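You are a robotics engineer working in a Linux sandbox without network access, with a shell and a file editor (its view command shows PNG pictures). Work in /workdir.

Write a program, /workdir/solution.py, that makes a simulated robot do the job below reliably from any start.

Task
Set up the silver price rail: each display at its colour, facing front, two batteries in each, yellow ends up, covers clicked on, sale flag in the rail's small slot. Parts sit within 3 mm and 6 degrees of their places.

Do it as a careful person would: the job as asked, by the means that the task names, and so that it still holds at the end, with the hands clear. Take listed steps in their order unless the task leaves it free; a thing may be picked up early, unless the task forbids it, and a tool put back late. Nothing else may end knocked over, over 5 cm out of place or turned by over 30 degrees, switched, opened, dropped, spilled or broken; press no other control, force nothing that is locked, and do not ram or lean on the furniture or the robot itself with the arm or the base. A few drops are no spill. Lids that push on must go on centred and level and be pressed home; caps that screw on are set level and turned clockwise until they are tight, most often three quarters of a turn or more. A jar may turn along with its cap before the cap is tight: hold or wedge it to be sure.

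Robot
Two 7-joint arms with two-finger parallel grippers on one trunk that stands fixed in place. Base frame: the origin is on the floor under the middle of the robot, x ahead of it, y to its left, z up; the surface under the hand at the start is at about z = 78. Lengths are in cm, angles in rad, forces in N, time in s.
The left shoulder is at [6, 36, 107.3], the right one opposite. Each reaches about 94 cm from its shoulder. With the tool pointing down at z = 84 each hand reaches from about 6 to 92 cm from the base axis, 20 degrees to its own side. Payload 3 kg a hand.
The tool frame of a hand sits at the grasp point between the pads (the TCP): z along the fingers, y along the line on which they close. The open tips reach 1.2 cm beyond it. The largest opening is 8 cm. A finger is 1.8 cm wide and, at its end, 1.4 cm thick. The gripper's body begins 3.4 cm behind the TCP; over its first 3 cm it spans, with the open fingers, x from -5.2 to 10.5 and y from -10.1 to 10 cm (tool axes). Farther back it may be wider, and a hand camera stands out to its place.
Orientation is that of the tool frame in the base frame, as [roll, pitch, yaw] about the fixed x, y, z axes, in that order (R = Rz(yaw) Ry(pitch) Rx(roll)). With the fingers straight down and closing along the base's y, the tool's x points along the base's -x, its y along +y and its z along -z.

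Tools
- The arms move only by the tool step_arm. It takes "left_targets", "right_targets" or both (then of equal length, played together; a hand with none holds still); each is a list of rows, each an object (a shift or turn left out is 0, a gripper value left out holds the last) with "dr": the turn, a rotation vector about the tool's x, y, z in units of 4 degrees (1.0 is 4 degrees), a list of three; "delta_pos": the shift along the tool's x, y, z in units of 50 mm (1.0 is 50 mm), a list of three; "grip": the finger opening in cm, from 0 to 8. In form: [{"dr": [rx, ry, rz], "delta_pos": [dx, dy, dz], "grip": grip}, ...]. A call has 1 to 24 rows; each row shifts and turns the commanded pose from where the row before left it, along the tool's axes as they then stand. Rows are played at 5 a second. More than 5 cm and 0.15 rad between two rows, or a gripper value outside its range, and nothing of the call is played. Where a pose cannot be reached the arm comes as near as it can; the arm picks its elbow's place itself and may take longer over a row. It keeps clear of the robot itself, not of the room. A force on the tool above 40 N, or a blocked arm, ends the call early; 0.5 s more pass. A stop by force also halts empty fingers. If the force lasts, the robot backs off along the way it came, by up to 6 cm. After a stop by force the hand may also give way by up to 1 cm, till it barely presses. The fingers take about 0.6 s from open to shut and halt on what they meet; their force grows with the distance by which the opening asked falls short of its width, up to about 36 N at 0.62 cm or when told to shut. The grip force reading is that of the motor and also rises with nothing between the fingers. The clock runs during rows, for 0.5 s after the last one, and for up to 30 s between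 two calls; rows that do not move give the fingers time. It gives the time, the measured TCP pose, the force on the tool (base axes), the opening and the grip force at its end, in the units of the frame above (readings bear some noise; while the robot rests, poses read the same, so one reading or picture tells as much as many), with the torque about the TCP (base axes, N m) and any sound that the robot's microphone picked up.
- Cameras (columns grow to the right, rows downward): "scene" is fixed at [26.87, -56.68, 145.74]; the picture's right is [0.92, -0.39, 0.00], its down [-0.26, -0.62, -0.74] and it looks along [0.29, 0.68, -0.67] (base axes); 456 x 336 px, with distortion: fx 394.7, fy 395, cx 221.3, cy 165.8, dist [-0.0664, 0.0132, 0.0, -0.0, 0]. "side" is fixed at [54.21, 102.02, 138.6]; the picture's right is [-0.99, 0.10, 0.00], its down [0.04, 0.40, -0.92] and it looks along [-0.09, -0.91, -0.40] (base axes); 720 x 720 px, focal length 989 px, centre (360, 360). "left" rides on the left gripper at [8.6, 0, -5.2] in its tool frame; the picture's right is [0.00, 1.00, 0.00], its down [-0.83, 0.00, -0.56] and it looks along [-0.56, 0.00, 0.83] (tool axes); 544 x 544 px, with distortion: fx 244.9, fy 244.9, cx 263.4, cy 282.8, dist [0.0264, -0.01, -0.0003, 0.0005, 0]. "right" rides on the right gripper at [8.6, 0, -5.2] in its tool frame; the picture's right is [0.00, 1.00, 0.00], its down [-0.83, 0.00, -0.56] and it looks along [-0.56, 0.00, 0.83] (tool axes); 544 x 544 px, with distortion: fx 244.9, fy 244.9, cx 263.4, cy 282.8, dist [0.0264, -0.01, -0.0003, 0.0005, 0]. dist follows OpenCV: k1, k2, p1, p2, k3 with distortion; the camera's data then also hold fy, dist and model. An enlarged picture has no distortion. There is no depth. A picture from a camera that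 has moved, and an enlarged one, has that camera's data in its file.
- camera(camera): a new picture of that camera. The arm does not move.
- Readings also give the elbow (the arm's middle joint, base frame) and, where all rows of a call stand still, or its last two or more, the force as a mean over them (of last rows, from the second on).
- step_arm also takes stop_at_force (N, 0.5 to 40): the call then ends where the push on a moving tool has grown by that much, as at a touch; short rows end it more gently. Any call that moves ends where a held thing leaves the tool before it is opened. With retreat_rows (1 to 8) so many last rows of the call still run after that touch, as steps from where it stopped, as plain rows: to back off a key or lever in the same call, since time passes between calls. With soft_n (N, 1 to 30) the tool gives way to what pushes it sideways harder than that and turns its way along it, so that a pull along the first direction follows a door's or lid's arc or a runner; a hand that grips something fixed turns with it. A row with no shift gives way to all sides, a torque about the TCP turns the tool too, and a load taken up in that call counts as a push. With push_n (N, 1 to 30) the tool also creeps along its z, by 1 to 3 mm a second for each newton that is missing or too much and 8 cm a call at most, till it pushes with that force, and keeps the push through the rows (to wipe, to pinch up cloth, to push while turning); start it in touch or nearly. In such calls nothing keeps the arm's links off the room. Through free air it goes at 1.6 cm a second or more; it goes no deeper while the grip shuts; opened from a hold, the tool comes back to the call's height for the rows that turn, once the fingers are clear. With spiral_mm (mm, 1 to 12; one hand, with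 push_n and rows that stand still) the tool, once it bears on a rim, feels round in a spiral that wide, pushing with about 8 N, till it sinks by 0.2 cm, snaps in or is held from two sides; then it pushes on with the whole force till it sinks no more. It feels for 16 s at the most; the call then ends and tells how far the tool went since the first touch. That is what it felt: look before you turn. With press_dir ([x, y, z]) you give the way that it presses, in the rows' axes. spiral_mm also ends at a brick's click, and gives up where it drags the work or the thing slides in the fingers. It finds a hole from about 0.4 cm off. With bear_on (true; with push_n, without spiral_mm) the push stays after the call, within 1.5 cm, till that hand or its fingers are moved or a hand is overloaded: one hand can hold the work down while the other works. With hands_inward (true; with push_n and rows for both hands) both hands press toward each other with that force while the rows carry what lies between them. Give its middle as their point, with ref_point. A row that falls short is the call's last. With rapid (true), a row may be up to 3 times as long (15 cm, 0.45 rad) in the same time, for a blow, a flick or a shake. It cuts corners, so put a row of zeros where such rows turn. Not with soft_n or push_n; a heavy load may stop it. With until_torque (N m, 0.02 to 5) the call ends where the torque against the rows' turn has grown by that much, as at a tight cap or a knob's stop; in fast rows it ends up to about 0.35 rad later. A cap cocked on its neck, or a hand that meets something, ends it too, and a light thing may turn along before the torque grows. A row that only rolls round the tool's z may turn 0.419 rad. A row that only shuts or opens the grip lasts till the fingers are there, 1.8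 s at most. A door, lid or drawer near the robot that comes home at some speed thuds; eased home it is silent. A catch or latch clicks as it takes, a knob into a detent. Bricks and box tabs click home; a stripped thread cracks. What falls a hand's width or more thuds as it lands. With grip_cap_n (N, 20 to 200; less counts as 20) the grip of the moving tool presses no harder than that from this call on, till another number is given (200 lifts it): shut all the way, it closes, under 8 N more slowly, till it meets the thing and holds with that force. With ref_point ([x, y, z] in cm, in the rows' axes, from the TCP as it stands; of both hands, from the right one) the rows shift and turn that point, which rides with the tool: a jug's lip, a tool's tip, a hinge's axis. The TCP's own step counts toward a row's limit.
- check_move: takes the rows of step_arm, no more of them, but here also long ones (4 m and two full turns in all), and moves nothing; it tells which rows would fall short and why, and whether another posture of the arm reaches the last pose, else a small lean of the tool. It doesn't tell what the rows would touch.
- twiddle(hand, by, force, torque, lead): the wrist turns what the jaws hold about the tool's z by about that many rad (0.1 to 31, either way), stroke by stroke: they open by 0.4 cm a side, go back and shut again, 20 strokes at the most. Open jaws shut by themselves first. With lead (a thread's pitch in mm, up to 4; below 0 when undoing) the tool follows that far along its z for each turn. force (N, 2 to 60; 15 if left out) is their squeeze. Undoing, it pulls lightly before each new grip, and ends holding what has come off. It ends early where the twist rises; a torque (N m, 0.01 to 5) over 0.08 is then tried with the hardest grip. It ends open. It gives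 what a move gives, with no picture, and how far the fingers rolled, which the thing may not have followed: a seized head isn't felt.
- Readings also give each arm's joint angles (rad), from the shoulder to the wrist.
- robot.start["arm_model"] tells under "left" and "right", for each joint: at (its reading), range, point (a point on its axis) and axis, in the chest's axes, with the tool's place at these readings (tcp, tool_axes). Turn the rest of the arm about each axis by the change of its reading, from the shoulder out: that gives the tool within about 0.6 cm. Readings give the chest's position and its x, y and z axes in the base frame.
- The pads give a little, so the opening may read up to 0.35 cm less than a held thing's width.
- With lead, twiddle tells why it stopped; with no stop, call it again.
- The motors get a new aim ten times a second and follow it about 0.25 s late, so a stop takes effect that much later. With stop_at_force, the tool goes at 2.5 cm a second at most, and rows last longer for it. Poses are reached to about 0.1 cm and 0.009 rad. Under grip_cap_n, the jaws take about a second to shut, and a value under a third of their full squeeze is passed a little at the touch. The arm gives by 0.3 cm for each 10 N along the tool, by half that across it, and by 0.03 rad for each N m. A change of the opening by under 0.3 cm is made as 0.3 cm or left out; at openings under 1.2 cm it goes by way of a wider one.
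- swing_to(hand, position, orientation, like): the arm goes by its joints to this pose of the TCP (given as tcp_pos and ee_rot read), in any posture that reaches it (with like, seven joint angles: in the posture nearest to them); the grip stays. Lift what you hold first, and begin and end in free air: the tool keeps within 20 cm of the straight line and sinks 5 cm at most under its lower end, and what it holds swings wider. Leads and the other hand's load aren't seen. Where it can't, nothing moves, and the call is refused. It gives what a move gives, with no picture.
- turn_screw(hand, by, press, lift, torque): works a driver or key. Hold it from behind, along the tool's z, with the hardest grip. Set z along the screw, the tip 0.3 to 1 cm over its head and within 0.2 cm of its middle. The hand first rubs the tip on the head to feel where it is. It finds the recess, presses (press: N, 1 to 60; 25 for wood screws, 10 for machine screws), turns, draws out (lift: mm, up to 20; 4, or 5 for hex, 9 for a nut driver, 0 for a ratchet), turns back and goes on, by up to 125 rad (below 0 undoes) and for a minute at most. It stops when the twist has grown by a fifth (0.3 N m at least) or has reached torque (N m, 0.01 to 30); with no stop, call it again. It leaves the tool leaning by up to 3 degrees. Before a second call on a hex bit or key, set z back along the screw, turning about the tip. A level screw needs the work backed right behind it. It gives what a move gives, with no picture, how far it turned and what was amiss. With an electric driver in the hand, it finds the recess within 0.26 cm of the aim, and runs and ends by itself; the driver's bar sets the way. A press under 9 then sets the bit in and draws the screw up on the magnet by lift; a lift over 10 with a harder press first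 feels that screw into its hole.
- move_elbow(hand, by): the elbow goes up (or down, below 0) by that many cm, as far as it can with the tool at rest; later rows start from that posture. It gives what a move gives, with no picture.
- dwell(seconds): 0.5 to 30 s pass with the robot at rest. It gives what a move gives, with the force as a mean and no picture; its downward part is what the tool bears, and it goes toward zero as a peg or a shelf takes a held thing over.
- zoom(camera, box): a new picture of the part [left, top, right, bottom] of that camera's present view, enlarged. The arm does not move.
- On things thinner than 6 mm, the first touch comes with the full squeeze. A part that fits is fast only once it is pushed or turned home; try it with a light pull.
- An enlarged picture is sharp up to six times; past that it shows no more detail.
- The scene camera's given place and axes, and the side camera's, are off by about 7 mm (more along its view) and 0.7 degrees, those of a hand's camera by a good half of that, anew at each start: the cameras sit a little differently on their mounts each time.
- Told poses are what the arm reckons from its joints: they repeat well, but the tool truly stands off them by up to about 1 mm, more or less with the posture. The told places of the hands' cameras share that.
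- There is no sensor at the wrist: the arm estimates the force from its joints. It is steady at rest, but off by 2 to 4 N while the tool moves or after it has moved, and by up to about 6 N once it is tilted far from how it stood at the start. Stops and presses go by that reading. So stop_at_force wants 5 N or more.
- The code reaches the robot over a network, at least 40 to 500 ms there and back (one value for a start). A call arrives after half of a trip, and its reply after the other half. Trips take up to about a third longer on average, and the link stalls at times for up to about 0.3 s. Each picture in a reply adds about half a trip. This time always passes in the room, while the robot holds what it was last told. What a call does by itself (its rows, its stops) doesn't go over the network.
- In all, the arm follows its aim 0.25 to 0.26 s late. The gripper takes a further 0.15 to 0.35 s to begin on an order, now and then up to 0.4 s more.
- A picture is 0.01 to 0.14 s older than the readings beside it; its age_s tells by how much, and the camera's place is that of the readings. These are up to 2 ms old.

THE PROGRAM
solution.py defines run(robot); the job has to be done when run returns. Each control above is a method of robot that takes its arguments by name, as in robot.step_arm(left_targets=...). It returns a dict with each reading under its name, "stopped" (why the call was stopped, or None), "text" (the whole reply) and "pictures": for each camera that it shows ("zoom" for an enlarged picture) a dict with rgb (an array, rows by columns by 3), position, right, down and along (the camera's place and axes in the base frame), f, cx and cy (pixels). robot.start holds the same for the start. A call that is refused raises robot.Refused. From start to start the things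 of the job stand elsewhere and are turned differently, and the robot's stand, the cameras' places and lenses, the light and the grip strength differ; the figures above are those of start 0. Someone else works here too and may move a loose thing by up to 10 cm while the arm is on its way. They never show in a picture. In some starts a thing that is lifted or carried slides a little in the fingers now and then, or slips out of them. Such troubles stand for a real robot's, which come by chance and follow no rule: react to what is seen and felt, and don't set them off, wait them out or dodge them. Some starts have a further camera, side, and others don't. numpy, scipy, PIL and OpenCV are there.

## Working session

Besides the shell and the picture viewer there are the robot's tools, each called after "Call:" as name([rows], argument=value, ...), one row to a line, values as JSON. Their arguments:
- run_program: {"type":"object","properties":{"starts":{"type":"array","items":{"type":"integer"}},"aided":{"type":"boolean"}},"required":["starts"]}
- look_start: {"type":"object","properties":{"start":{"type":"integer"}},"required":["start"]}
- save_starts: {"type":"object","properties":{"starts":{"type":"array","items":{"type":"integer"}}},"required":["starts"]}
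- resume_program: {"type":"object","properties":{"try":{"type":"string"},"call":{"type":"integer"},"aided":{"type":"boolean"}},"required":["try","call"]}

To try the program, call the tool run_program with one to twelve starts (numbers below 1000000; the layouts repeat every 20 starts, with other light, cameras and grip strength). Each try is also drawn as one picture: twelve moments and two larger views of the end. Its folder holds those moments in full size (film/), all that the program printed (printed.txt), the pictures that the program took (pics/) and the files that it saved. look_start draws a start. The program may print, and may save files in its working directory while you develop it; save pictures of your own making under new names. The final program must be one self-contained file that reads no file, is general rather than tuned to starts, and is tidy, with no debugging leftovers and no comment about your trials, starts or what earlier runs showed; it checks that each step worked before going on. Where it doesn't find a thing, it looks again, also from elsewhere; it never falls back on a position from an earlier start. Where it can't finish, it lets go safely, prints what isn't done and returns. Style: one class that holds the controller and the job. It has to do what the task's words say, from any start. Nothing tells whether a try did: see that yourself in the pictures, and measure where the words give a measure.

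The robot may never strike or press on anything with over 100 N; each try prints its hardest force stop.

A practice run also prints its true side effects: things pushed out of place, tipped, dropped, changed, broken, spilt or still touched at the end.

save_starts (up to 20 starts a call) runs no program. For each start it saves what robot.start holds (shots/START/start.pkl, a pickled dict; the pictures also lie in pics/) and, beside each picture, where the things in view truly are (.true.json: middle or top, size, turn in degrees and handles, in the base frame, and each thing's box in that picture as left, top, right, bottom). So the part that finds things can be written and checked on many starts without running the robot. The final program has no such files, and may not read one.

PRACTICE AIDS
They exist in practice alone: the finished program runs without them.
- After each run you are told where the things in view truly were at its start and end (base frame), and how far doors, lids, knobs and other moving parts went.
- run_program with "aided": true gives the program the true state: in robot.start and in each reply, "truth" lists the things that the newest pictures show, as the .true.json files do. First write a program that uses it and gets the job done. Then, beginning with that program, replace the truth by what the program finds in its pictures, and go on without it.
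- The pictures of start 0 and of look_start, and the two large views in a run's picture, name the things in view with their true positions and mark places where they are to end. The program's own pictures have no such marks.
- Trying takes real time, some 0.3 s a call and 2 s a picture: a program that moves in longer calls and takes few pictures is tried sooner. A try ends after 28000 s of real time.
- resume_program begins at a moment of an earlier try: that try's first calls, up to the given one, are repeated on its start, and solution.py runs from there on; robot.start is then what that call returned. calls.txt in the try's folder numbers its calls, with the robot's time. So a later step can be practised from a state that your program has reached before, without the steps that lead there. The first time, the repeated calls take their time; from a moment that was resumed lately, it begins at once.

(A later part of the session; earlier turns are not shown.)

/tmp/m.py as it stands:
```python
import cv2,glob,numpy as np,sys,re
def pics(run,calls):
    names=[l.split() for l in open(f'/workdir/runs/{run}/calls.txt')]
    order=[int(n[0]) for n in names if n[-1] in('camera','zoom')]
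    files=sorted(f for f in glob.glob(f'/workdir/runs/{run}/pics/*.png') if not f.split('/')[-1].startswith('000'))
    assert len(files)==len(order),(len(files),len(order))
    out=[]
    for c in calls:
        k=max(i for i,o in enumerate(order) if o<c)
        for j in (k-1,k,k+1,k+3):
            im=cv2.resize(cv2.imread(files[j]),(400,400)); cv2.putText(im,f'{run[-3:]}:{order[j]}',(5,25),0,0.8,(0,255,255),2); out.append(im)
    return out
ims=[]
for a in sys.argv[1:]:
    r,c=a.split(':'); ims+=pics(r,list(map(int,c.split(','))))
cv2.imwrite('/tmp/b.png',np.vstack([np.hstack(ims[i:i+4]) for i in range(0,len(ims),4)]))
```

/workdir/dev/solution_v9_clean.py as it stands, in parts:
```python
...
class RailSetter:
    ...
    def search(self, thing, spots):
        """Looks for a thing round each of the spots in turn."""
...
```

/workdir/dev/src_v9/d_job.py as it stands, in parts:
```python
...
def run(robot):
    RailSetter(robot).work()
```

View /tmp/b.png

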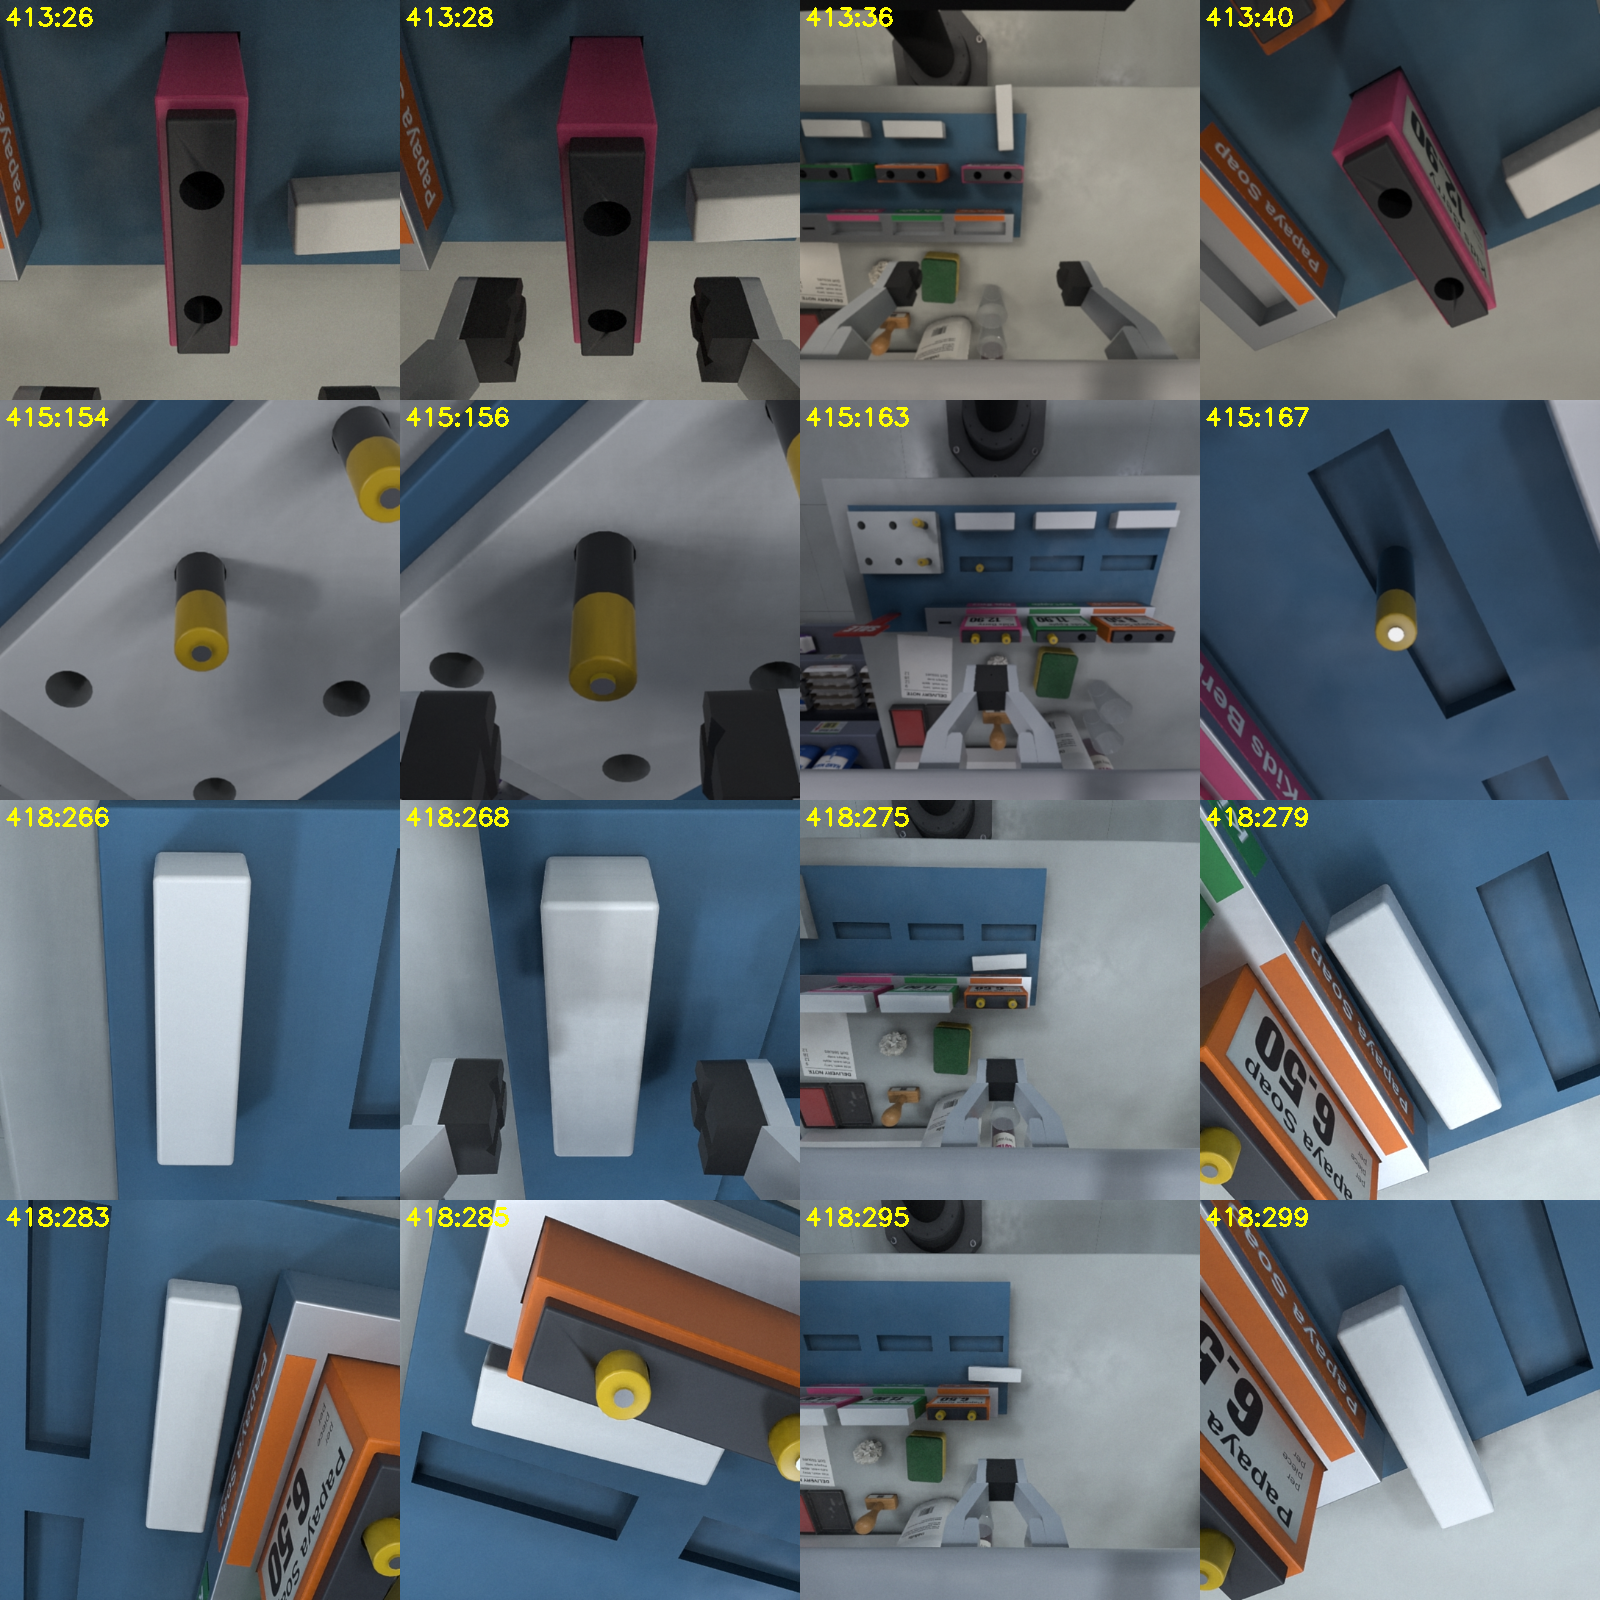

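Call:
run_program(starts=[424,425,426,427,428,429,430,431,433,435,438,441])

```text
start 424: the program ran to its end; ended at 731 s after 380 calls; force stops 0; side effects: none; picture: runs/068_start424/film.png
truly, at the start (base frame, cm): price display middle [53.5, 9.1, 82.0], turned -90.0 degrees; battery middle [53.0, -11.0, 81.9], turned -90.0 degrees; battery middle [53.0, -15.5, 81.9], turned -90.0 degrees; price display middle [53.5, -2.3, 82.0], turned -90.0 degrees; battery middle [53.0, -20.0, 81.9], turned -90.0 degrees; battery middle [48.0, -11.0, 81.9], turned -90.0 degrees; price display middle [53.5, 20.5, 82.0], turned -90.0 degrees; battery middle [48.0, -15.5, 81.9], turned -90.0 degrees; battery middle [48.0, -20.0, 81.9], turned -90.0 degrees; sale flag middle [61.8, -18.5, 83.6], turned -90.0 degrees; battery cover middle [47.5, 9.1, 80.4], turned -90.0 degrees; battery cover middle [47.5, -2.3, 80.4], turned -90.0 degrees; battery cover middle [46.3, 18.7, 80.4], turned 44.0 degrees; parts board middle [55.3, 1.5, 79.6], turned -90.0 degrees; price rail middle [62.5, 6.0, 80.9], turned -90.0 degrees; sample cup middle [79.0, 20.5, 80.9], turned -90.0 degrees
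truly, at the end (base frame, cm): price display middle [62.5, 18.5, 84.4], turned -90.0 degrees; battery middle [62.5, 16.5, 86.6], turned -90.0 degrees; battery middle [62.5, 6.5, 86.6], turned -39.0 degrees; price display middle [62.5, 8.5, 84.4], turned -90.0 degrees; battery middle [62.5, -3.5, 86.6], turned -45.0 degrees; battery middle [62.5, 20.4, 86.6], turned -45.0 degrees; price display middle [62.5, -1.5, 84.4], turned -90.0 degrees; battery middle [62.5, 10.5, 86.6], turned -45.0 degrees; battery middle [62.5, 0.5, 86.6], turned -44.0 degrees; sale flag middle [62.6, -9.0, 85.8], turned -90.0 degrees; battery cover middle [62.5, 8.5, 88.2], turned -90.0 degrees; battery cover middle [62.5, -1.5, 88.2], turned -90.0 degrees; battery cover middle [62.5, 18.5, 88.2], turned 90.0 degrees
truly, parts that move: right bench drawer slides from 0 (shut) to 380 (open) mm: 0 at the start, 0 to 0 on the way, 0 at the end
The price rail is set up.

start 425: the program ran to its end; ended at 488 s after 316 calls; force stops 0; side effects: none; picture: runs/068_start425/film.png
truly, at the start (base frame, cm): price display middle [48.5, 19.1, 82.0], turned -90.0 degrees; battery middle [48.0, -1.0, 81.9], turned -90.0 degrees; battery middle [48.0, -5.5, 81.9], turned -90.0 degrees; price display middle [48.5, 7.7, 82.0], turned -90.0 degrees; battery middle [48.0, -10.0, 81.9], turned -90.0 degrees; battery middle [43.0, -1.0, 81.9], turned -90.0 degrees; price display middle [48.5, 30.5, 82.0], turned -90.0 degrees; battery middle [43.0, -5.5, 81.9], turned -90.0 degrees; battery middle [43.0, -10.0, 81.9], turned -90.0 degrees; sale flag middle [56.8, -8.5, 83.6], turned -90.0 degrees; battery cover middle [42.5, 19.1, 80.4], turned -90.0 degrees; battery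 cover middle [42.5, 7.7, 80.4], turned -90.0 degrees; battery cover middle [42.5, 30.5, 80.4], turned -90.0 degrees; spray bottle trigger middle [84.8, 17.0, 100.5], turned to -0.0 degrees (shut 0.0, open 20.0); delivery note middle [69.4, -5.0, 78.0], turned -95.0 degrees; crumpled paper middle [68.1, 9.4, 79.6]
truly, at the end (base frame, cm): price display middle [57.5, 28.4, 84.4], turned -90.0 degrees; battery middle [57.5, 26.5, 86.6], turned -93.0 degrees; battery middle [57.5, 16.6, 86.6], turned -45.0 degrees; price display middle [57.5, 18.5, 84.4], turned -90.0 degrees; battery middle [57.6, 6.5, 86.6], turned -45.0 degrees; battery middle [57.5, 30.4, 86.6], turned -45.0 degrees; price display middle [57.5, 8.5, 84.4], turned -90.0 degrees; battery middle [57.6, 20.5, 86.6], turned -45.0 degrees; battery middle [57.5, 10.5, 86.6], turned -45.0 degrees; sale flag middle [57.5, 1.0, 85.8], turned -90.0 degrees; battery cover middle [57.5, 18.5, 88.2], turned -90.0 degrees; battery cover middle [57.5, 8.5, 88.2], turned -90.0 degrees; battery cover middle [57.5, 28.4, 88.2], turned -90.0 degrees
truly, parts that move: spray bottle trigger turns from 0 (shut) to 20 (open) degrees: -0 at the start, -0 to -0 on the way, -0 at the end; right bench drawer slides from 0 (shut) to 380 (open) mm: 0 at the start, 0 to 0 on the way, 0 at the end
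The price rail is set up.

start 426: the program ran to its end; ended at 526 s after 302 calls; force stops 0; side effects: none; picture: runs/068_start426/film.png
truly, at the start (base frame, cm): price display middle [48.5, 19.1, 82.0], turned -90.0 degrees; battery middle [48.0, -1.0, 81.9], turned -90.0 degrees; battery middle [48.0, -5.5, 81.9], turned -90.0 degrees; price display middle [48.5, 7.7, 82.0], turned -90.0 degrees; battery middle [48.0, -10.0, 81.9], turned -90.0 degrees; battery middle [43.0, -1.0, 81.9], turned -90.0 degrees; price display middle [48.5, 30.5, 82.0], turned -90.0 degrees; battery middle [43.0, -5.5, 81.9], turned -90.0 degrees; battery middle [43.0, -10.0, 81.9], turned -90.0 degrees; sale flag middle [56.8, -8.5, 83.6], turned -90.0 degrees; battery cover middle [40.9, 21.1, 80.4], turned -26.0 degrees; battery cover middle [43.1, 6.1, 80.4], turned -108.0 degrees; battery cover middle [42.5, 30.5, 80.4], turned -90.0 degrees; delivery note middle [69.4, -5.0, 78.0], turned -95.0 degrees; parts board middle [50.3, 11.5, 79.6], turned -90.0 degrees; crumpled paper middle [68.1, 9.4, 79.6]
truly, at the end (base frame, cm): price display middle [57.5, 28.5, 84.4], turned -90.0 degrees; battery middle [57.6, 26.5, 86.6], turned -90.0 degrees; battery middle [57.5, 16.5, 86.6], turned -44.0 degrees; price display middle [57.5, 18.4, 84.4], turned -90.0 degrees; battery middle [57.5, 6.5, 86.6], turned -44.0 degrees; battery middle [57.5, 30.4, 86.6], turned -45.0 degrees; price display middle [57.5, 8.5, 84.4], turned -90.0 degrees; battery middle [57.6, 20.4, 86.6], turned -45.0 degrees; battery middle [57.5, 10.5, 86.6], turned -45.0 degrees; sale flag middle [57.5, 1.0, 85.8], turned -90.0 degrees; battery cover middle [57.5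, 18.4, 88.2], turned -90.0 degrees; battery cover middle [57.5, 8.5, 88.2], turned -90.0 degrees; battery cover middle [57.5, 28.5, 88.2], turned -90.0 degrees
truly, parts that move: right bench drawer slides from 0 (shut) to 380 (open) mm: 0 at the start, 0 to 0 on the way, 0 at the end
The price rail is set up.

start 427: the program ran to its end; ended at 650 s after 323 calls; force stops 0; side effects: none; picture: runs/068_start427/film.png
truly, at the start (base frame, cm): price display middle [63.5, 4.1, 82.0], turned -90.0 degrees; battery middle [63.0, -16.0, 81.9], turned -90.0 degrees; battery middle [63.0, -20.5, 81.9], turned -90.0 degrees; price display middle [63.5, -7.3, 82.0], turned -90.0 degrees; battery middle [63.0, -25.0, 81.9], turned -90.0 degrees; battery middle [58.0, -16.0, 81.9], turned -90.0 degrees; price display middle [63.5, 15.5, 82.0], turned -90.0 degrees; battery middle [58.0, -20.5, 81.9], turned -90.0 degrees; battery middle [58.0, -25.0, 81.9], turned -90.0 degrees; sale flag middle [71.8, -23.5, 83.6], turned -90.0 degrees; battery cover middle [57.5, 4.1, 80.4], turned -90.0 degrees; battery cover middle [58.0, -10.0, 80.4], turned 83.0 degrees; battery cover middle [57.5, 15.5, 80.4], turned -90.0 degrees; parts board middle [65.2, -3.5, 79.6], turned -90.0 degrees; price rail middle [72.5, 1.0, 80.9], turned -90.0 degrees; delivery note middle [84.4, -20.0, 78.0], turned -95.0 degrees
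truly, at the end (base frame, cm): price display middle [72.6, 13.5, 84.4], turned -90.0 degrees; battery middle [72.6, 11.5, 86.6], turned -90.0 degrees; battery middle [72.6, 1.5, 86.6], turned -81.0 degrees; price display middle [72.5, 3.4, 84.4], turned -90.0 degrees; battery middle [72.5, -8.4, 86.6], turned -90.0 degrees; battery middle [72.6, 15.6, 86.6], turned -45.0 degrees; price display middle [72.5, -6.5, 84.4], turned -90.0 degrees; battery middle [72.5, 5.5, 86.6], turned -90.0 degrees; battery middle [72.5, -4.4, 86.6], turned -90.0 degrees; sale flag middle [72.5, -14.0, 85.8], turned -90.0 degrees; battery cover middle [72.5, 3.4, 88.2], turned -90.0 degrees; battery cover middle [72.5, -6.5, 88.2], turned 90.0 degrees; battery cover middle [72.6, 13.5, 88.2], turned -90.0 degrees
truly, parts that move: right bench drawer slides from 0 (shut) to 380 (open) mm: 0 at the start, 0 to 0 on the way, 0 at the end
The price rail is set up.

start 428: the program ran to its end; ended at 721 s after 400 calls; force stops 0; side effects: none; picture: runs/068_start428/film.png
truly, at the start (base frame, cm): price display middle [53.5, 14.1, 82.0], turned -90.0 degrees; battery middle [53.0, -6.0, 81.9], turned -90.0 degrees; battery middle [53.0, -10.5, 81.9], turned -90.0 degrees; price display middle [53.5, 2.7, 82.0], turned -90.0 degrees; battery middle [53.0, -15.0, 81.9], turned -90.0 degrees; battery middle [48.0, -6.0, 81.9], turned -90.0 degrees; price display middle [53.5, 25.5, 82.0], turned -90.0 degrees; battery middle [48.0, -10.5, 81.9], turned -90.0 degrees; battery middle [48.0, -15.0, 81.9], turned -90.0 degrees; sale flag middle [61.8, -13.5, 83.6], turned -90.0 degrees; battery cover middle [47.5, 14.1, 80.4], turned -90.0 degrees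; battery cover middle [47.5, 2.7, 80.4], turned -90.0 degrees; battery cover middle [47.8, 28.0, 80.4], turned 79.0 degrees; delivery note middle [74.4, -10.0, 78.0], turned -95.0 degrees; crumpled paper middle [73.1, 4.5, 79.6]; parts board middle [55.3, 6.5, 79.6], turned -90.0 degrees
truly, at the end (base frame, cm): price display middle [62.5, 23.5, 84.4], turned -90.0 degrees; battery middle [62.5, 21.5, 86.6], turned -89.0 degrees; battery middle [62.5, 11.5, 86.6], turned -45.0 degrees; price display middle [62.5, 13.5, 84.4], turned -90.0 degrees; battery middle [62.5, 1.5, 86.6], turned -43.0 degrees; battery middle [62.5, 25.5, 86.6], turned -45.0 degrees; price display middle [62.4, 3.5, 84.4], turned -90.0 degrees; battery middle [62.5, 15.5, 86.6], turned -45.0 degrees; battery middle [62.4, 5.5, 86.6], turned -39.0 degrees; sale flag middle [62.4, -4.0, 85.8], turned -90.0 degrees; battery cover middle [62.5, 13.5, 88.2], turned -90.0 degrees; battery cover middle [62.4, 3.5, 88.2], turned -90.0 degrees; battery cover middle [62.5, 23.5, 88.2], turned 90.0 degrees
truly, parts that move: right bench drawer slides from 0 (shut) to 380 (open) mm: 0 at the start, 0 to 0 on the way, 0 at the end
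The price rail is set up.

start 429: the program ran to its end; ended at 508 s after 314 calls; force stops 0; side effects: none; picture: runs/068_start429/film.png
truly, at the start (base frame, cm): price display middle [58.5, 4.1, 82.0], turned -90.0 degrees; battery middle [58.0, -16.0, 81.9], turned -90.0 degrees; battery middle [58.0, -20.5, 81.9], turned -90.0 degrees; price display middle [58.5, -7.3, 82.0], turned -90.0 degrees; battery middle [58.0, -25.0, 81.9], turned -90.0 degrees; battery middle [53.0, -16.0, 81.9], turned -90.0 degrees; price display middle [58.5, 15.5, 82.0], turned -90.0 degrees; battery middle [53.0, -20.5, 81.9], turned -90.0 degrees; battery middle [53.0, -25.0, 81.9], turned -90.0 degrees; sale flag middle [66.8, -23.5, 83.6], turned -90.0 degrees; battery cover middle [52.5, 4.1, 80.4], turned -90.0 degrees; battery cover middle [52.5, -7.3, 80.4], turned -90.0 degrees; battery cover middle [51.0, 16.1, 80.4], turned 151.0 degrees; price rail middle [67.5, 1.0, 80.9], turned -90.0 degrees; parts board middle [60.2, -3.5, 79.6], turned -90.0 degrees; sample cup middle [84.0, 15.5, 80.9], turned -90.0 degrees
truly, at the end (base frame, cm): price display middle [67.5, 13.5, 84.4], turned -90.0 degrees; battery middle [67.5, 11.5, 86.6], turned -90.0 degrees; battery middle [67.5, 1.4, 86.6], turned -90.0 degrees; price display middle [67.5, 3.4, 84.4], turned -90.0 degrees; battery middle [67.5, -8.6, 86.6], turned -78.0 degrees; battery middle [67.5, 15.5, 86.6], turned -44.0 degrees; price display middle [67.5, -6.6, 84.4], turned -90.0 degrees; battery middle [67.5, 5.4, 86.6], turned -91.0 degrees; battery middle [67.5, -4.6, 86.6], turned -90.0 degrees; sale flag middle [67.5, -14.0, 85.8], turned -90.0 degrees; battery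 cover middle [67.5, 3.4, 88.2], turned -90.0 degrees; battery cover middle [67.5, -6.6, 88.2], turned -90.0 degrees; battery cover middle [67.5, 13.5, 88.2], turned 90.0 degrees
truly, parts that move: right bench drawer slides from 0 (shut) to 380 (open) mm: 0 at the start, 0 to 0 on the way, 0 at the end
The price rail is set up.

start 430: the program ran to its end; ended at 597 s after 346 calls; force stops 0; side effects: none; picture: runs/068_start430/film.png
truly, at the start (base frame, cm): price display middle [48.5, 19.1, 82.0], turned -90.0 degrees; battery middle [48.0, -1.0, 81.9], turned -90.0 degrees; battery middle [48.0, -5.5, 81.9], turned -90.0 degrees; price display middle [48.5, 7.7, 82.0], turned -90.0 degrees; battery middle [48.0, -10.0, 81.9], turned -90.0 degrees; battery middle [43.0, -1.0, 81.9], turned -90.0 degrees; price display middle [48.5, 30.5, 82.0], turned -90.0 degrees; battery middle [43.0, -5.5, 81.9], turned -90.0 degrees; battery middle [43.0, -10.0, 81.9], turned -90.0 degrees; sale flag middle [56.8, -8.5, 83.6], turned -90.0 degrees; battery cover middle [42.5, 19.1, 80.4], turned -90.0 degrees; battery cover middle [42.5, 7.7, 80.4], turned -90.0 degrees; battery cover middle [41.4, 31.8, 80.4], turned 88.0 degrees; parts board middle [50.3, 11.5, 79.6], turned -90.0 degrees; price rail middle [57.5, 16.0, 80.9], turned -90.0 degrees; delivery note middle [69.4, -5.0, 78.0], turned -95.0 degrees
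truly, at the end (base frame, cm): price display middle [57.5, 28.5, 84.4], turned -90.0 degrees; battery middle [57.5, 26.5, 86.6], turned -90.0 degrees; battery middle [57.5, 16.5, 86.6], turned -45.0 degrees; price display middle [57.5, 18.5, 84.4], turned -90.0 degrees; battery middle [57.4, 6.5, 86.6], turned -45.0 degrees; battery middle [57.5, 30.5, 86.6], turned -156.0 degrees; price display middle [57.5, 8.5, 84.4], turned -90.0 degrees; battery middle [57.5, 20.5, 86.6], turned -45.0 degrees; battery middle [57.4, 10.5, 86.6], turned -45.0 degrees; sale flag middle [57.6, 1.0, 85.8], turned -90.0 degrees; battery cover middle [57.5, 18.5, 88.2], turned -90.0 degrees; battery cover middle [57.5, 8.5, 88.2], turned -90.0 degrees; battery cover middle [57.5, 28.5, 88.2], turned 90.0 degrees
truly, parts that move: right bench drawer slides from 0 (shut) to 380 (open) mm: 0 at the start, 0 to 0 on the way, 0 at the end
The price rail is set up.

start 431: the program ran to its end; ended at 496 s after 310 calls; force stops 0; side effects: none; picture: runs/068_start431/film.png
truly, at the start (base frame, cm): price display middle [43.5, 14.1, 82.0], turned -90.0 degrees; battery middle [43.0, -6.0, 81.9], turned -90.0 degrees; battery middle [43.0, -10.5, 81.9], turned -90.0 degrees; price display middle [43.5, 2.7, 82.0], turned -90.0 degrees; battery middle [43.0, -15.0, 81.9], turned -90.0 degrees; battery middle [38.0, -6.0, 81.9], turned -90.0 degrees; price display middle [43.5, 25.5, 82.0], turned -90.0 degrees; battery middle [38.0, -10.5, 81.9], turned -90.0 degrees; battery middle [38.0, -15.0, 81.9], turned -90.0 degrees; sale flag middle [51.8, -13.5, 83.6], turned -90.0 degrees; battery cover middle [37.5, 14.1, 80.4], turned -90.0 degrees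; battery cover middle [37.5, 2.7, 80.4], turned -90.0 degrees; battery cover middle [37.5, 25.5, 80.4], turned -90.0 degrees; delivery note middle [64.4, -10.0, 78.0], turned -95.0 degrees; spray bottle trigger middle [79.8, 12.0, 100.5], turned to -0.0 degrees (shut 0.0, open 20.0); ink pad middle [78.4, -11.0, 78.8], turned 0.0 degrees
truly, at the end (base frame, cm): price display middle [52.5, 23.5, 84.4], turned -90.0 degrees; battery middle [52.5, 21.5, 86.6], turned -90.0 degrees; battery middle [52.5, 11.5, 86.6], turned -49.0 degrees; price display middle [52.5, 13.5, 84.4], turned -90.0 degrees; battery middle [52.5, 1.5, 86.6], turned -45.0 degrees; battery middle [52.5, 25.5, 86.6], turned -45.0 degrees; price display middle [52.5, 3.5, 84.4], turned -90.0 degrees; battery middle [52.5, 15.5, 86.6], turned -45.0 degrees; battery middle [52.4, 5.5, 86.6], turned -45.0 degrees; sale flag middle [52.4, -4.0, 85.8], turned -90.0 degrees; battery cover middle [52.5, 13.5, 88.2], turned -90.0 degrees; battery cover middle [52.5, 3.5, 88.2], turned -90.0 degrees; battery cover middle [52.5, 23.5, 88.2], turned -90.0 degrees
truly, parts that move: spray bottle trigger turns from 0 (shut) to 20 (open) degrees: -0 at the start, -0 to -0 on the way, -0 at the end; right bench drawer slides from 0 (shut) to 380 (open) mm: 0 at the start, 0 to 0 on the way, 0 at the end
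The price rail is set up.

start 433: the program ran to its end; ended at 532 s after 314 calls; force stops 0; side effects: none; picture: runs/068_start433/film.png
truly, at the start (base frame, cm): price display middle [43.5, 14.1, 82.0], turned -90.0 degrees; battery middle [43.0, -6.0, 81.9], turned -90.0 degrees; battery middle [43.0, -10.5, 81.9], turned -90.0 degrees; price display middle [43.5, 2.7, 82.0], turned -90.0 degrees; battery middle [43.0, -15.0, 81.9], turned -90.0 degrees; battery middle [38.0, -6.0, 81.9], turned -90.0 degrees; price display middle [43.5, 25.5, 82.0], turned -90.0 degrees; battery middle [38.0, -10.5, 81.9], turned -90.0 degrees; battery middle [38.0, -15.0, 81.9], turned -90.0 degrees; sale flag middle [51.8, -13.5, 83.6], turned -90.0 degrees; battery cover middle [37.5, 14.1, 80.4], turned -90.0 degrees; battery cover middle [37.5, 2.7, 80.4], turned -90.0 degrees; battery cover middle [36.1, 27.3, 80.4], turned -176.0 degrees; parts board middle [45.3, 6.5, 79.6], turned -90.0 degrees; price rail middle [52.5, 11.0, 80.9], turned -90.0 degrees; delivery note middle [64.4, -10.0, 78.0], turned -95.0 degrees
truly, at the end (base frame, cm): price display middle [52.5, 23.5, 84.4], turned -90.0 degrees; battery middle [52.5, 21.5, 86.6], turned -91.0 degrees; battery middle [52.5, 11.5, 86.6], turned -45.0 degrees; price display middle [52.5, 13.5, 84.4], turned -90.0 degrees; battery middle [52.5, 1.5, 86.6], turned -45.0 degrees; battery middle [52.5, 25.5, 86.6], turned -44.0 degrees; price display middle [52.5, 3.5, 84.4], turned -90.0 degrees; battery middle [52.5, 15.5, 86.6], turned -45.0 degrees; battery middle [52.5, 5.4, 86.6], turned -44.0 degrees; sale flag middle [52.5, -4.0, 85.8], turned -90.0 degrees; battery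 cover middle [52.5, 13.5, 88.2], turned -90.0 degrees; battery cover middle [52.5, 3.5, 88.2], turned -90.0 degrees; battery cover middle [52.5, 23.5, 88.2], turned 90.0 degrees
truly, parts that move: spray bottle trigger turns from 0 (shut) to 20 (open) degrees: -0 at the start, -0 to -0 on the way, -0 at the end; right bench drawer slides from 0 (shut) to 380 (open) mm: 0 at the start, 0 to 0 on the way, 0 at the end
The price rail is set up.

start 435: the program ran to its end; ended at 547 s after 325 calls; force stops 0; side effects: none; picture: runs/068_start435/film.png
truly, at the start (base frame, cm): price display middle [58.5, 9.1, 82.0], turned -90.0 degrees; battery middle [58.0, -11.0, 81.9], turned -90.0 degrees; battery middle [58.0, -15.5, 81.9], turned -90.0 degrees; price display middle [58.5, -2.3, 82.0], turned -90.0 degrees; battery middle [58.0, -20.0, 81.9], turned -90.0 degrees; battery middle [53.0, -11.0, 81.9], turned -90.0 degrees; price display middle [58.5, 20.5, 82.0], turned -90.0 degrees; battery middle [53.0, -15.5, 81.9], turned -90.0 degrees; battery middle [53.0, -20.0, 81.9], turned -90.0 degrees; sale flag middle [66.8, -18.5, 83.6], turned -90.0 degrees; battery cover middle [52.5, 9.1, 80.4], turned -90.0 degrees; battery cover middle [52.5, -2.3, 80.4], turned -90.0 degrees; battery cover middle [52.5, 20.5, 80.4], turned -90.0 degrees; parts board middle [60.3, 1.5, 79.6], turned -90.0 degrees; price rail middle [67.5, 6.0, 80.9], turned -90.0 degrees; delivery note middle [79.4, -15.0, 78.0], turned -95.0 degrees
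truly, at the end (base frame, cm): price display middle [67.5, 18.5, 84.4], turned -90.0 degrees; battery middle [67.5, 16.5, 86.6], turned -90.0 degrees; battery middle [67.6, 6.5, 86.6], turned -90.0 degrees; price display middle [67.5, 8.5, 84.4], turned -90.0 degrees; battery middle [67.5, -3.5, 86.6], turned -94.0 degrees; battery middle [67.5, 20.4, 86.6], turned -44.0 degrees; price display middle [67.5, -1.5, 84.4], turned -90.0 degrees; battery middle [67.5, 10.5, 86.6], turned -45.0 degrees; battery middle [67.5, 0.5, 86.6], turned -91.0 degrees; sale flag middle [67.5, -9.0, 85.8], turned -90.0 degrees; battery cover middle [67.5, 8.5, 88.2], turned -90.0 degrees; battery cover middle [67.5, -1.5, 88.2], turned -90.0 degrees; battery cover middle [67.5, 18.5, 88.2], turned -90.0 degrees
truly, parts that move: right bench drawer slides from 0 (shut) to 380 (open) mm: 0 at the start, 0 to 0 on the way, 0 at the end
The price rail is set up.

start 438: the program ran to its end; ended at 651 s after 316 calls; force stops 0; side effects: none; picture: runs/068_start438/film.png
truly, at the start (base frame, cm): price display middle [58.5, 14.1, 82.0], turned -90.0 degrees; battery middle [58.0, -6.0, 81.9], turned -90.0 degrees; battery middle [58.0, -10.5, 81.9], turned -90.0 degrees; price display middle [58.5, 2.7, 82.0], turned -90.0 degrees; battery middle [58.0, -15.0, 81.9], turned -90.0 degrees; battery middle [53.0, -6.0, 81.9], turned -90.0 degrees; price display middle [58.5, 25.5, 82.0], turned -90.0 degrees; battery middle [53.0, -10.5, 81.9], turned -90.0 degrees; battery middle [53.0, -15.0, 81.9], turned -90.0 degrees; sale flag middle [66.8, -13.5, 83.6], turned -90.0 degrees; battery cover middle [52.5, 14.1, 80.4], turned -90.0 degrees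; battery cover middle [52.5, 2.7, 80.4], turned -90.0 degrees; battery cover middle [52.5, 25.5, 80.4], turned -90.0 degrees; delivery note middle [79.4, -10.0, 78.0], turned -95.0 degrees; parts board middle [60.3, 6.5, 79.6], turned -90.0 degrees; crumpled paper middle [78.1, 4.4, 79.6]
truly, at the end (base frame, cm): price display middle [67.5, 23.5, 84.4], turned -90.0 degrees; battery middle [67.6, 21.5, 86.6], turned -90.0 degrees; battery middle [67.5, 11.5, 86.6], turned -45.0 degrees; price display middle [67.5, 13.5, 84.4], turned -90.0 degrees; battery middle [67.5, 1.5, 86.6], turned -45.0 degrees; battery middle [67.5, 25.5, 86.6], turned -44.0 degrees; price display middle [67.5, 3.4, 84.4], turned -90.0 degrees; battery middle [67.4, 15.5, 86.6], turned -45.0 degrees; battery middle [67.5, 5.4, 86.6], turned -44.0 degrees; sale flag middle [67.4, -4.0, 85.8], turned -90.0 degrees; battery cover middle [67.5, 13.5, 88.2], turned -90.0 degrees; battery cover middle [67.5, 3.4, 88.2], turned -90.0 degrees; battery cover middle [67.5, 23.5, 88.2], turned -90.0 degrees
truly, parts that move: right bench drawer slides from 0 (shut) to 380 (open) mm: 0 at the start, 0 to 0 on the way, 0 at the end
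The price rail is set up.

start 441: the program ran to its end; ended at 724 s after 368 calls; force stops 0; side effects: none; picture: runs/068_start441/film.png
truly, at the start (base frame, cm): price display middle [53.5, 19.1, 82.0], turned -90.0 degrees; battery middle [53.0, -1.0, 81.9], turned -90.0 degrees; battery middle [53.0, -5.5, 81.9], turned -90.0 degrees; price display middle [53.5, 7.7, 82.0], turned -90.0 degrees; battery middle [53.0, -10.0, 81.9], turned -90.0 degrees; battery middle [48.0, -1.0, 81.9], turned -90.0 degrees; price display middle [53.5, 30.5, 82.0], turned -90.0 degrees; battery middle [48.0, -5.5, 81.9], turned -90.0 degrees; battery middle [48.0, -10.0, 81.9], turned -90.0 degrees; sale flag middle [61.8, -8.5, 83.6], turned -90.0 degrees; battery cover middle [47.5, 19.1, 80.4], turned -90.0 degrees; battery cover middle [47.5, 7.7, 80.4], turned -90.0 degrees; battery cover middle [46.0, 33.1, 80.4], turned 112.0 degrees; parts board middle [55.3, 11.5, 79.6], turned -90.0 degrees; price rail middle [62.5, 16.0, 80.9], turned -90.0 degrees; crumpled paper middle [73.1, 9.4, 79.6]
truly, at the end (base frame, cm): price display middle [62.5, 28.4, 84.4], turned -90.0 degrees; battery middle [62.5, 26.4, 86.6], turned -90.0 degrees; battery middle [62.5, 16.4, 86.6], turned -46.0 degrees; price display middle [62.6, 18.5, 84.4], turned -90.0 degrees; battery middle [62.5, 6.4, 86.6], turned -45.0 degrees; battery middle [62.5, 30.4, 86.6], turned -45.0 degrees; price display middle [62.5, 8.4, 84.4], turned -90.0 degrees; battery middle [62.6, 20.5, 86.6], turned -45.0 degrees; battery middle [62.5, 10.5, 86.6], turned -45.0 degrees; sale flag middle [62.4, 1.0, 85.8], turned -90.0 degrees; battery cover middle [62.6, 18.5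, 88.2], turned -90.0 degrees; battery cover middle [62.5, 8.4, 88.2], turned -90.0 degrees; battery cover middle [62.5, 28.4, 88.2], turned 90.0 degrees
truly, parts that move: right bench drawer slides from 0 (shut) to 380 (open) mm: 0 at the start, 0 to 0 on the way, 0 at the end
The price rail is set up.
```

```bash
cd /workdir; A=""; for d in runs/068_start*; do c=$(grep ' camera' $d/calls.txt | cut -d' ' -f1 | tail -n +11 | tr '\n' ' '); echo $d extra: $c; done
python3 - <<'E'
import subprocess,glob
args=[]
for d in sorted(glob.glob('/workdir/runs/068_start*')):
    w=[int(l.split()[0]) for l in open(d+'/calls.txt') if l.split()[-1]=='camera'][10:]
    first=[c for i,c in enumerate(w) if i==0 or c-w[i-1]>4]
    if first: args.append(d.split('/')[-1]+':'+','.join(map(str,first)))
print(args); subprocess.run(['python3','/tmp/m.py',*args])
import cv2
im=cv2.imread('/tmp/b.png'); print(im.shape); cv2.imwrite('/tmp/b.png',cv2.resize(im,None,fx=.7,fy=.7))
E
```

```text
runs/068_start424 extra: 78 80 248 250 322 324
runs/068_start425 extra:
runs/068_start426 extra:
runs/068_start427 extra:
runs/068_start428 extra: 255 257 276 278 320 322 340 342
runs/068_start429 extra:
runs/068_start430 extra: 199 201
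runs/068_start431 extra:
runs/068_start433 extra:
runs/068_start435 extra:
runs/068_start438 extra:
runs/068_start441 extra: 250 252 293 295 313 315
['068_start424:78,248,322', '068_start428:255,276,320,340', '068_start430:199', '068_start441:250,293,313']
(4400, 1600, 3)
```

View /tmp/b.png

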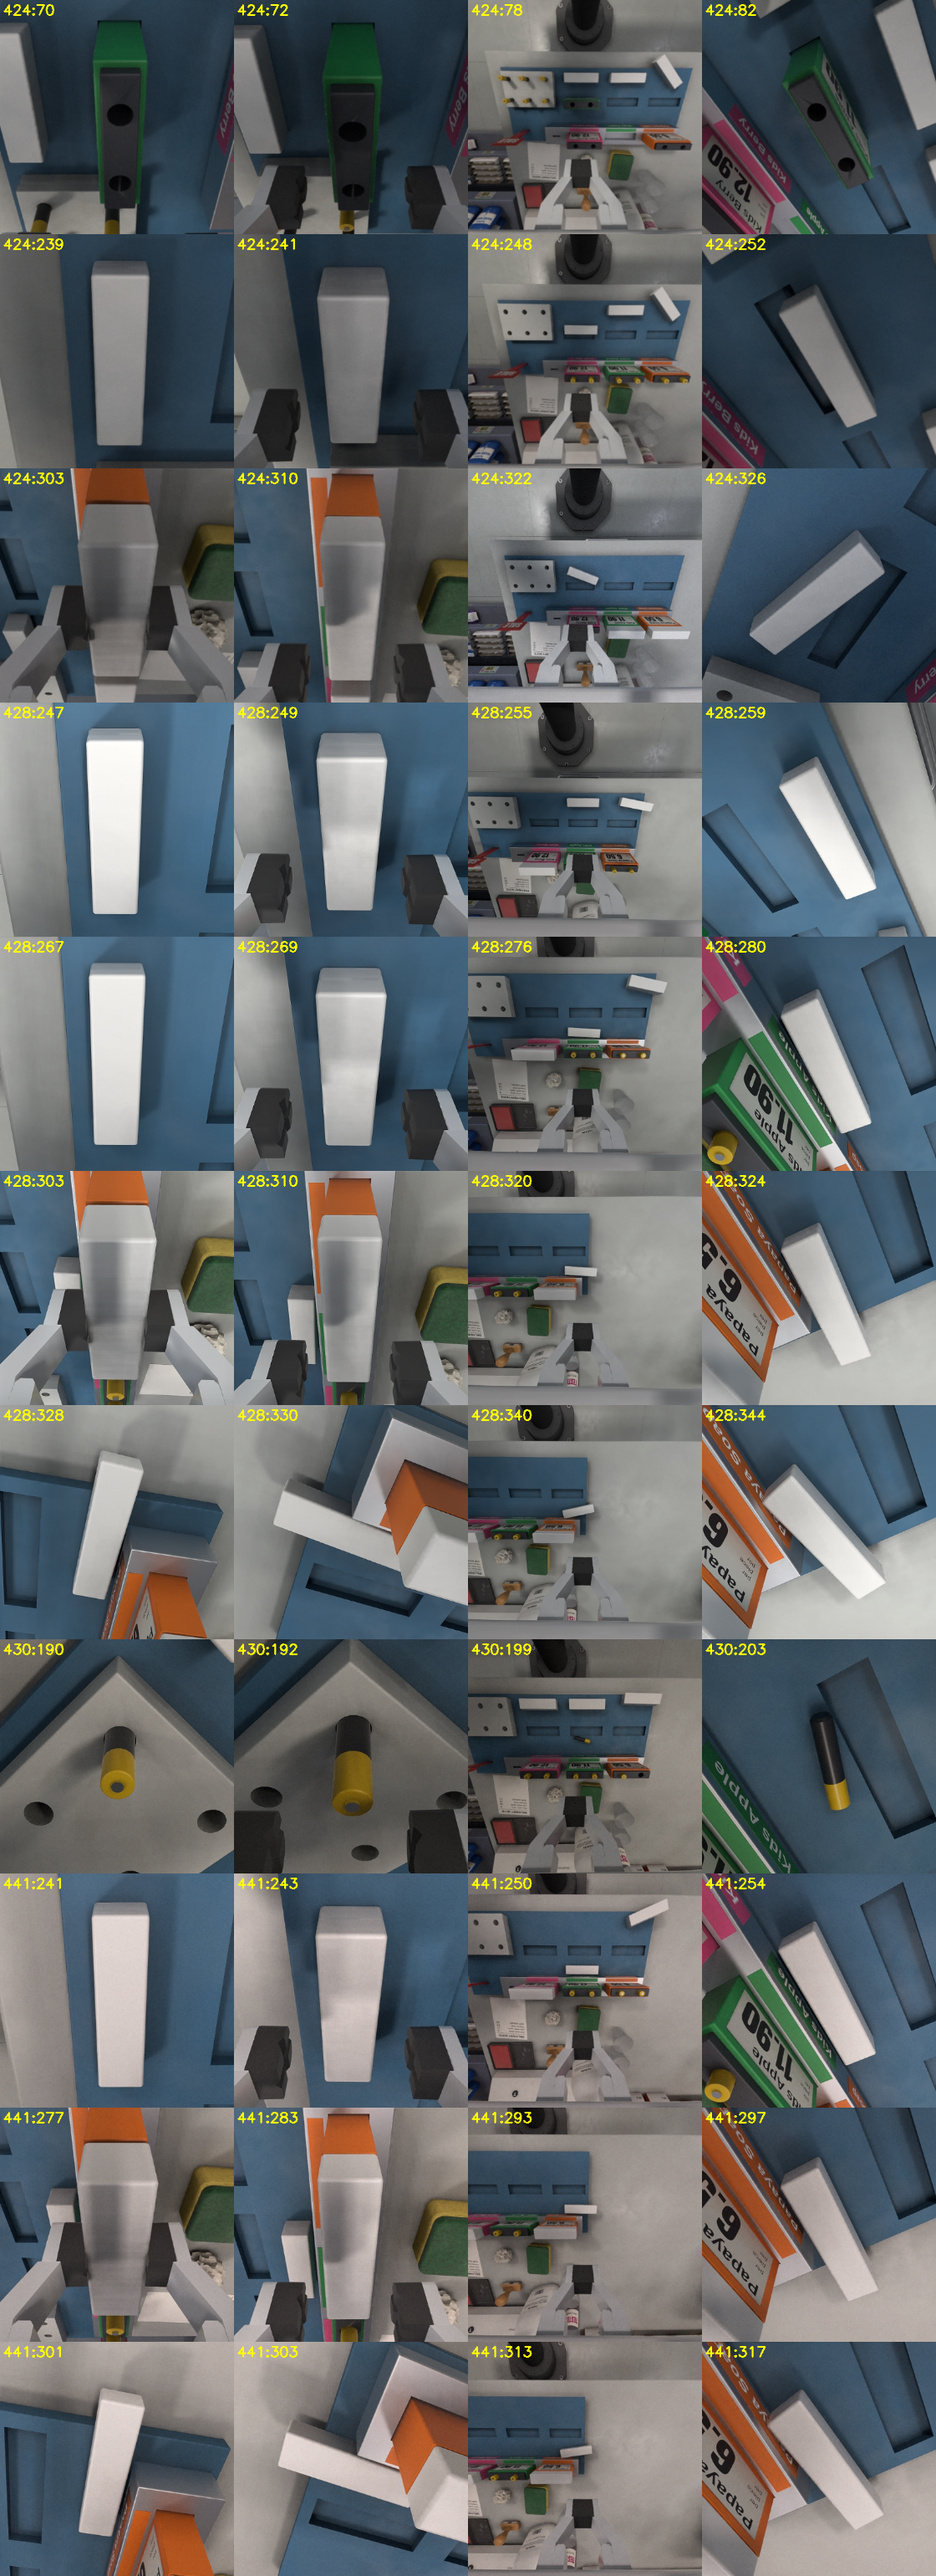

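```bash
cd /workdir; python3 - <<'E'
import cv2,glob,numpy as np
rows=[]
for run,lo,hi in (('068_start430',222,275),('067_start415',176,250)):
    order=[int(l.split()[0]) for l in open(f'runs/{run}/calls.txt') if l.split()[-1] in('camera','zoom')]
    files=sorted(f for f in glob.glob(f'runs/{run}/pics/*.png') if not f.split('/')[-1].startswith('000'))
    sel=[(o,f) for o,f in zip(order,files) if lo<=o<=hi]
    sel=[sel[i] for i in np.linspace(0,len(sel)-1,12).astype(int)]
    for o,f in sel:
        im=cv2.resize(cv2.imread(f),(270,270)); cv2.putText(im,f'{run[-3:]}:{o}',(5,22),0,0.7,(0,255,255),2); rows.append(im)
cv2.imwrite('/tmp/b.png',np.vstack([np.hstack(rows[i:i+6]) for i in range(0,24,6)]))
E
cmp solution.py dev/solution_v9_clean.py && cmp solution.py runs/068_start441/solution.py && echo same
python3 - <<'E'
import ast,re
s=open('/workdir/solution.py').read(); t=ast.parse(s)
names=[n.name for n in ast.walk(t) if isinstance(n,(ast.FunctionDef,ast.ClassDef))]+[x.id for n in t.body if isinstance(n,ast.Assign) for tg in n.targets for x in ast.walk(tg) if isinstance(x,ast.Name)]+[a.asname or a.name for n in t.body if isinstance(n,(ast.Import,ast.ImportFrom)) for a in n.names]
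print('used once only:',[n for n in names if len(re.findall(r'\b'+n+r'\b',s))<2]); print('classes',[n.name for n in t.body if isinstance(n,ast.ClassDef)]); print('longest line',max(map(len,s.split('\n'))))
print([l.strip() for l in s.split('\n') if 'print(' in l or re.search(r'\bopen\(|truth|pickle|sleep',l)])
E
```

```text
same
used once only: ['run', '__init__']
classes ['RailSetter']
longest line 120
['print("The price rail is set up.")', 'print(f"Stopped: {error}. Not fitted: {\', \'.join(waiting) or \'all parts\'}.")']
```

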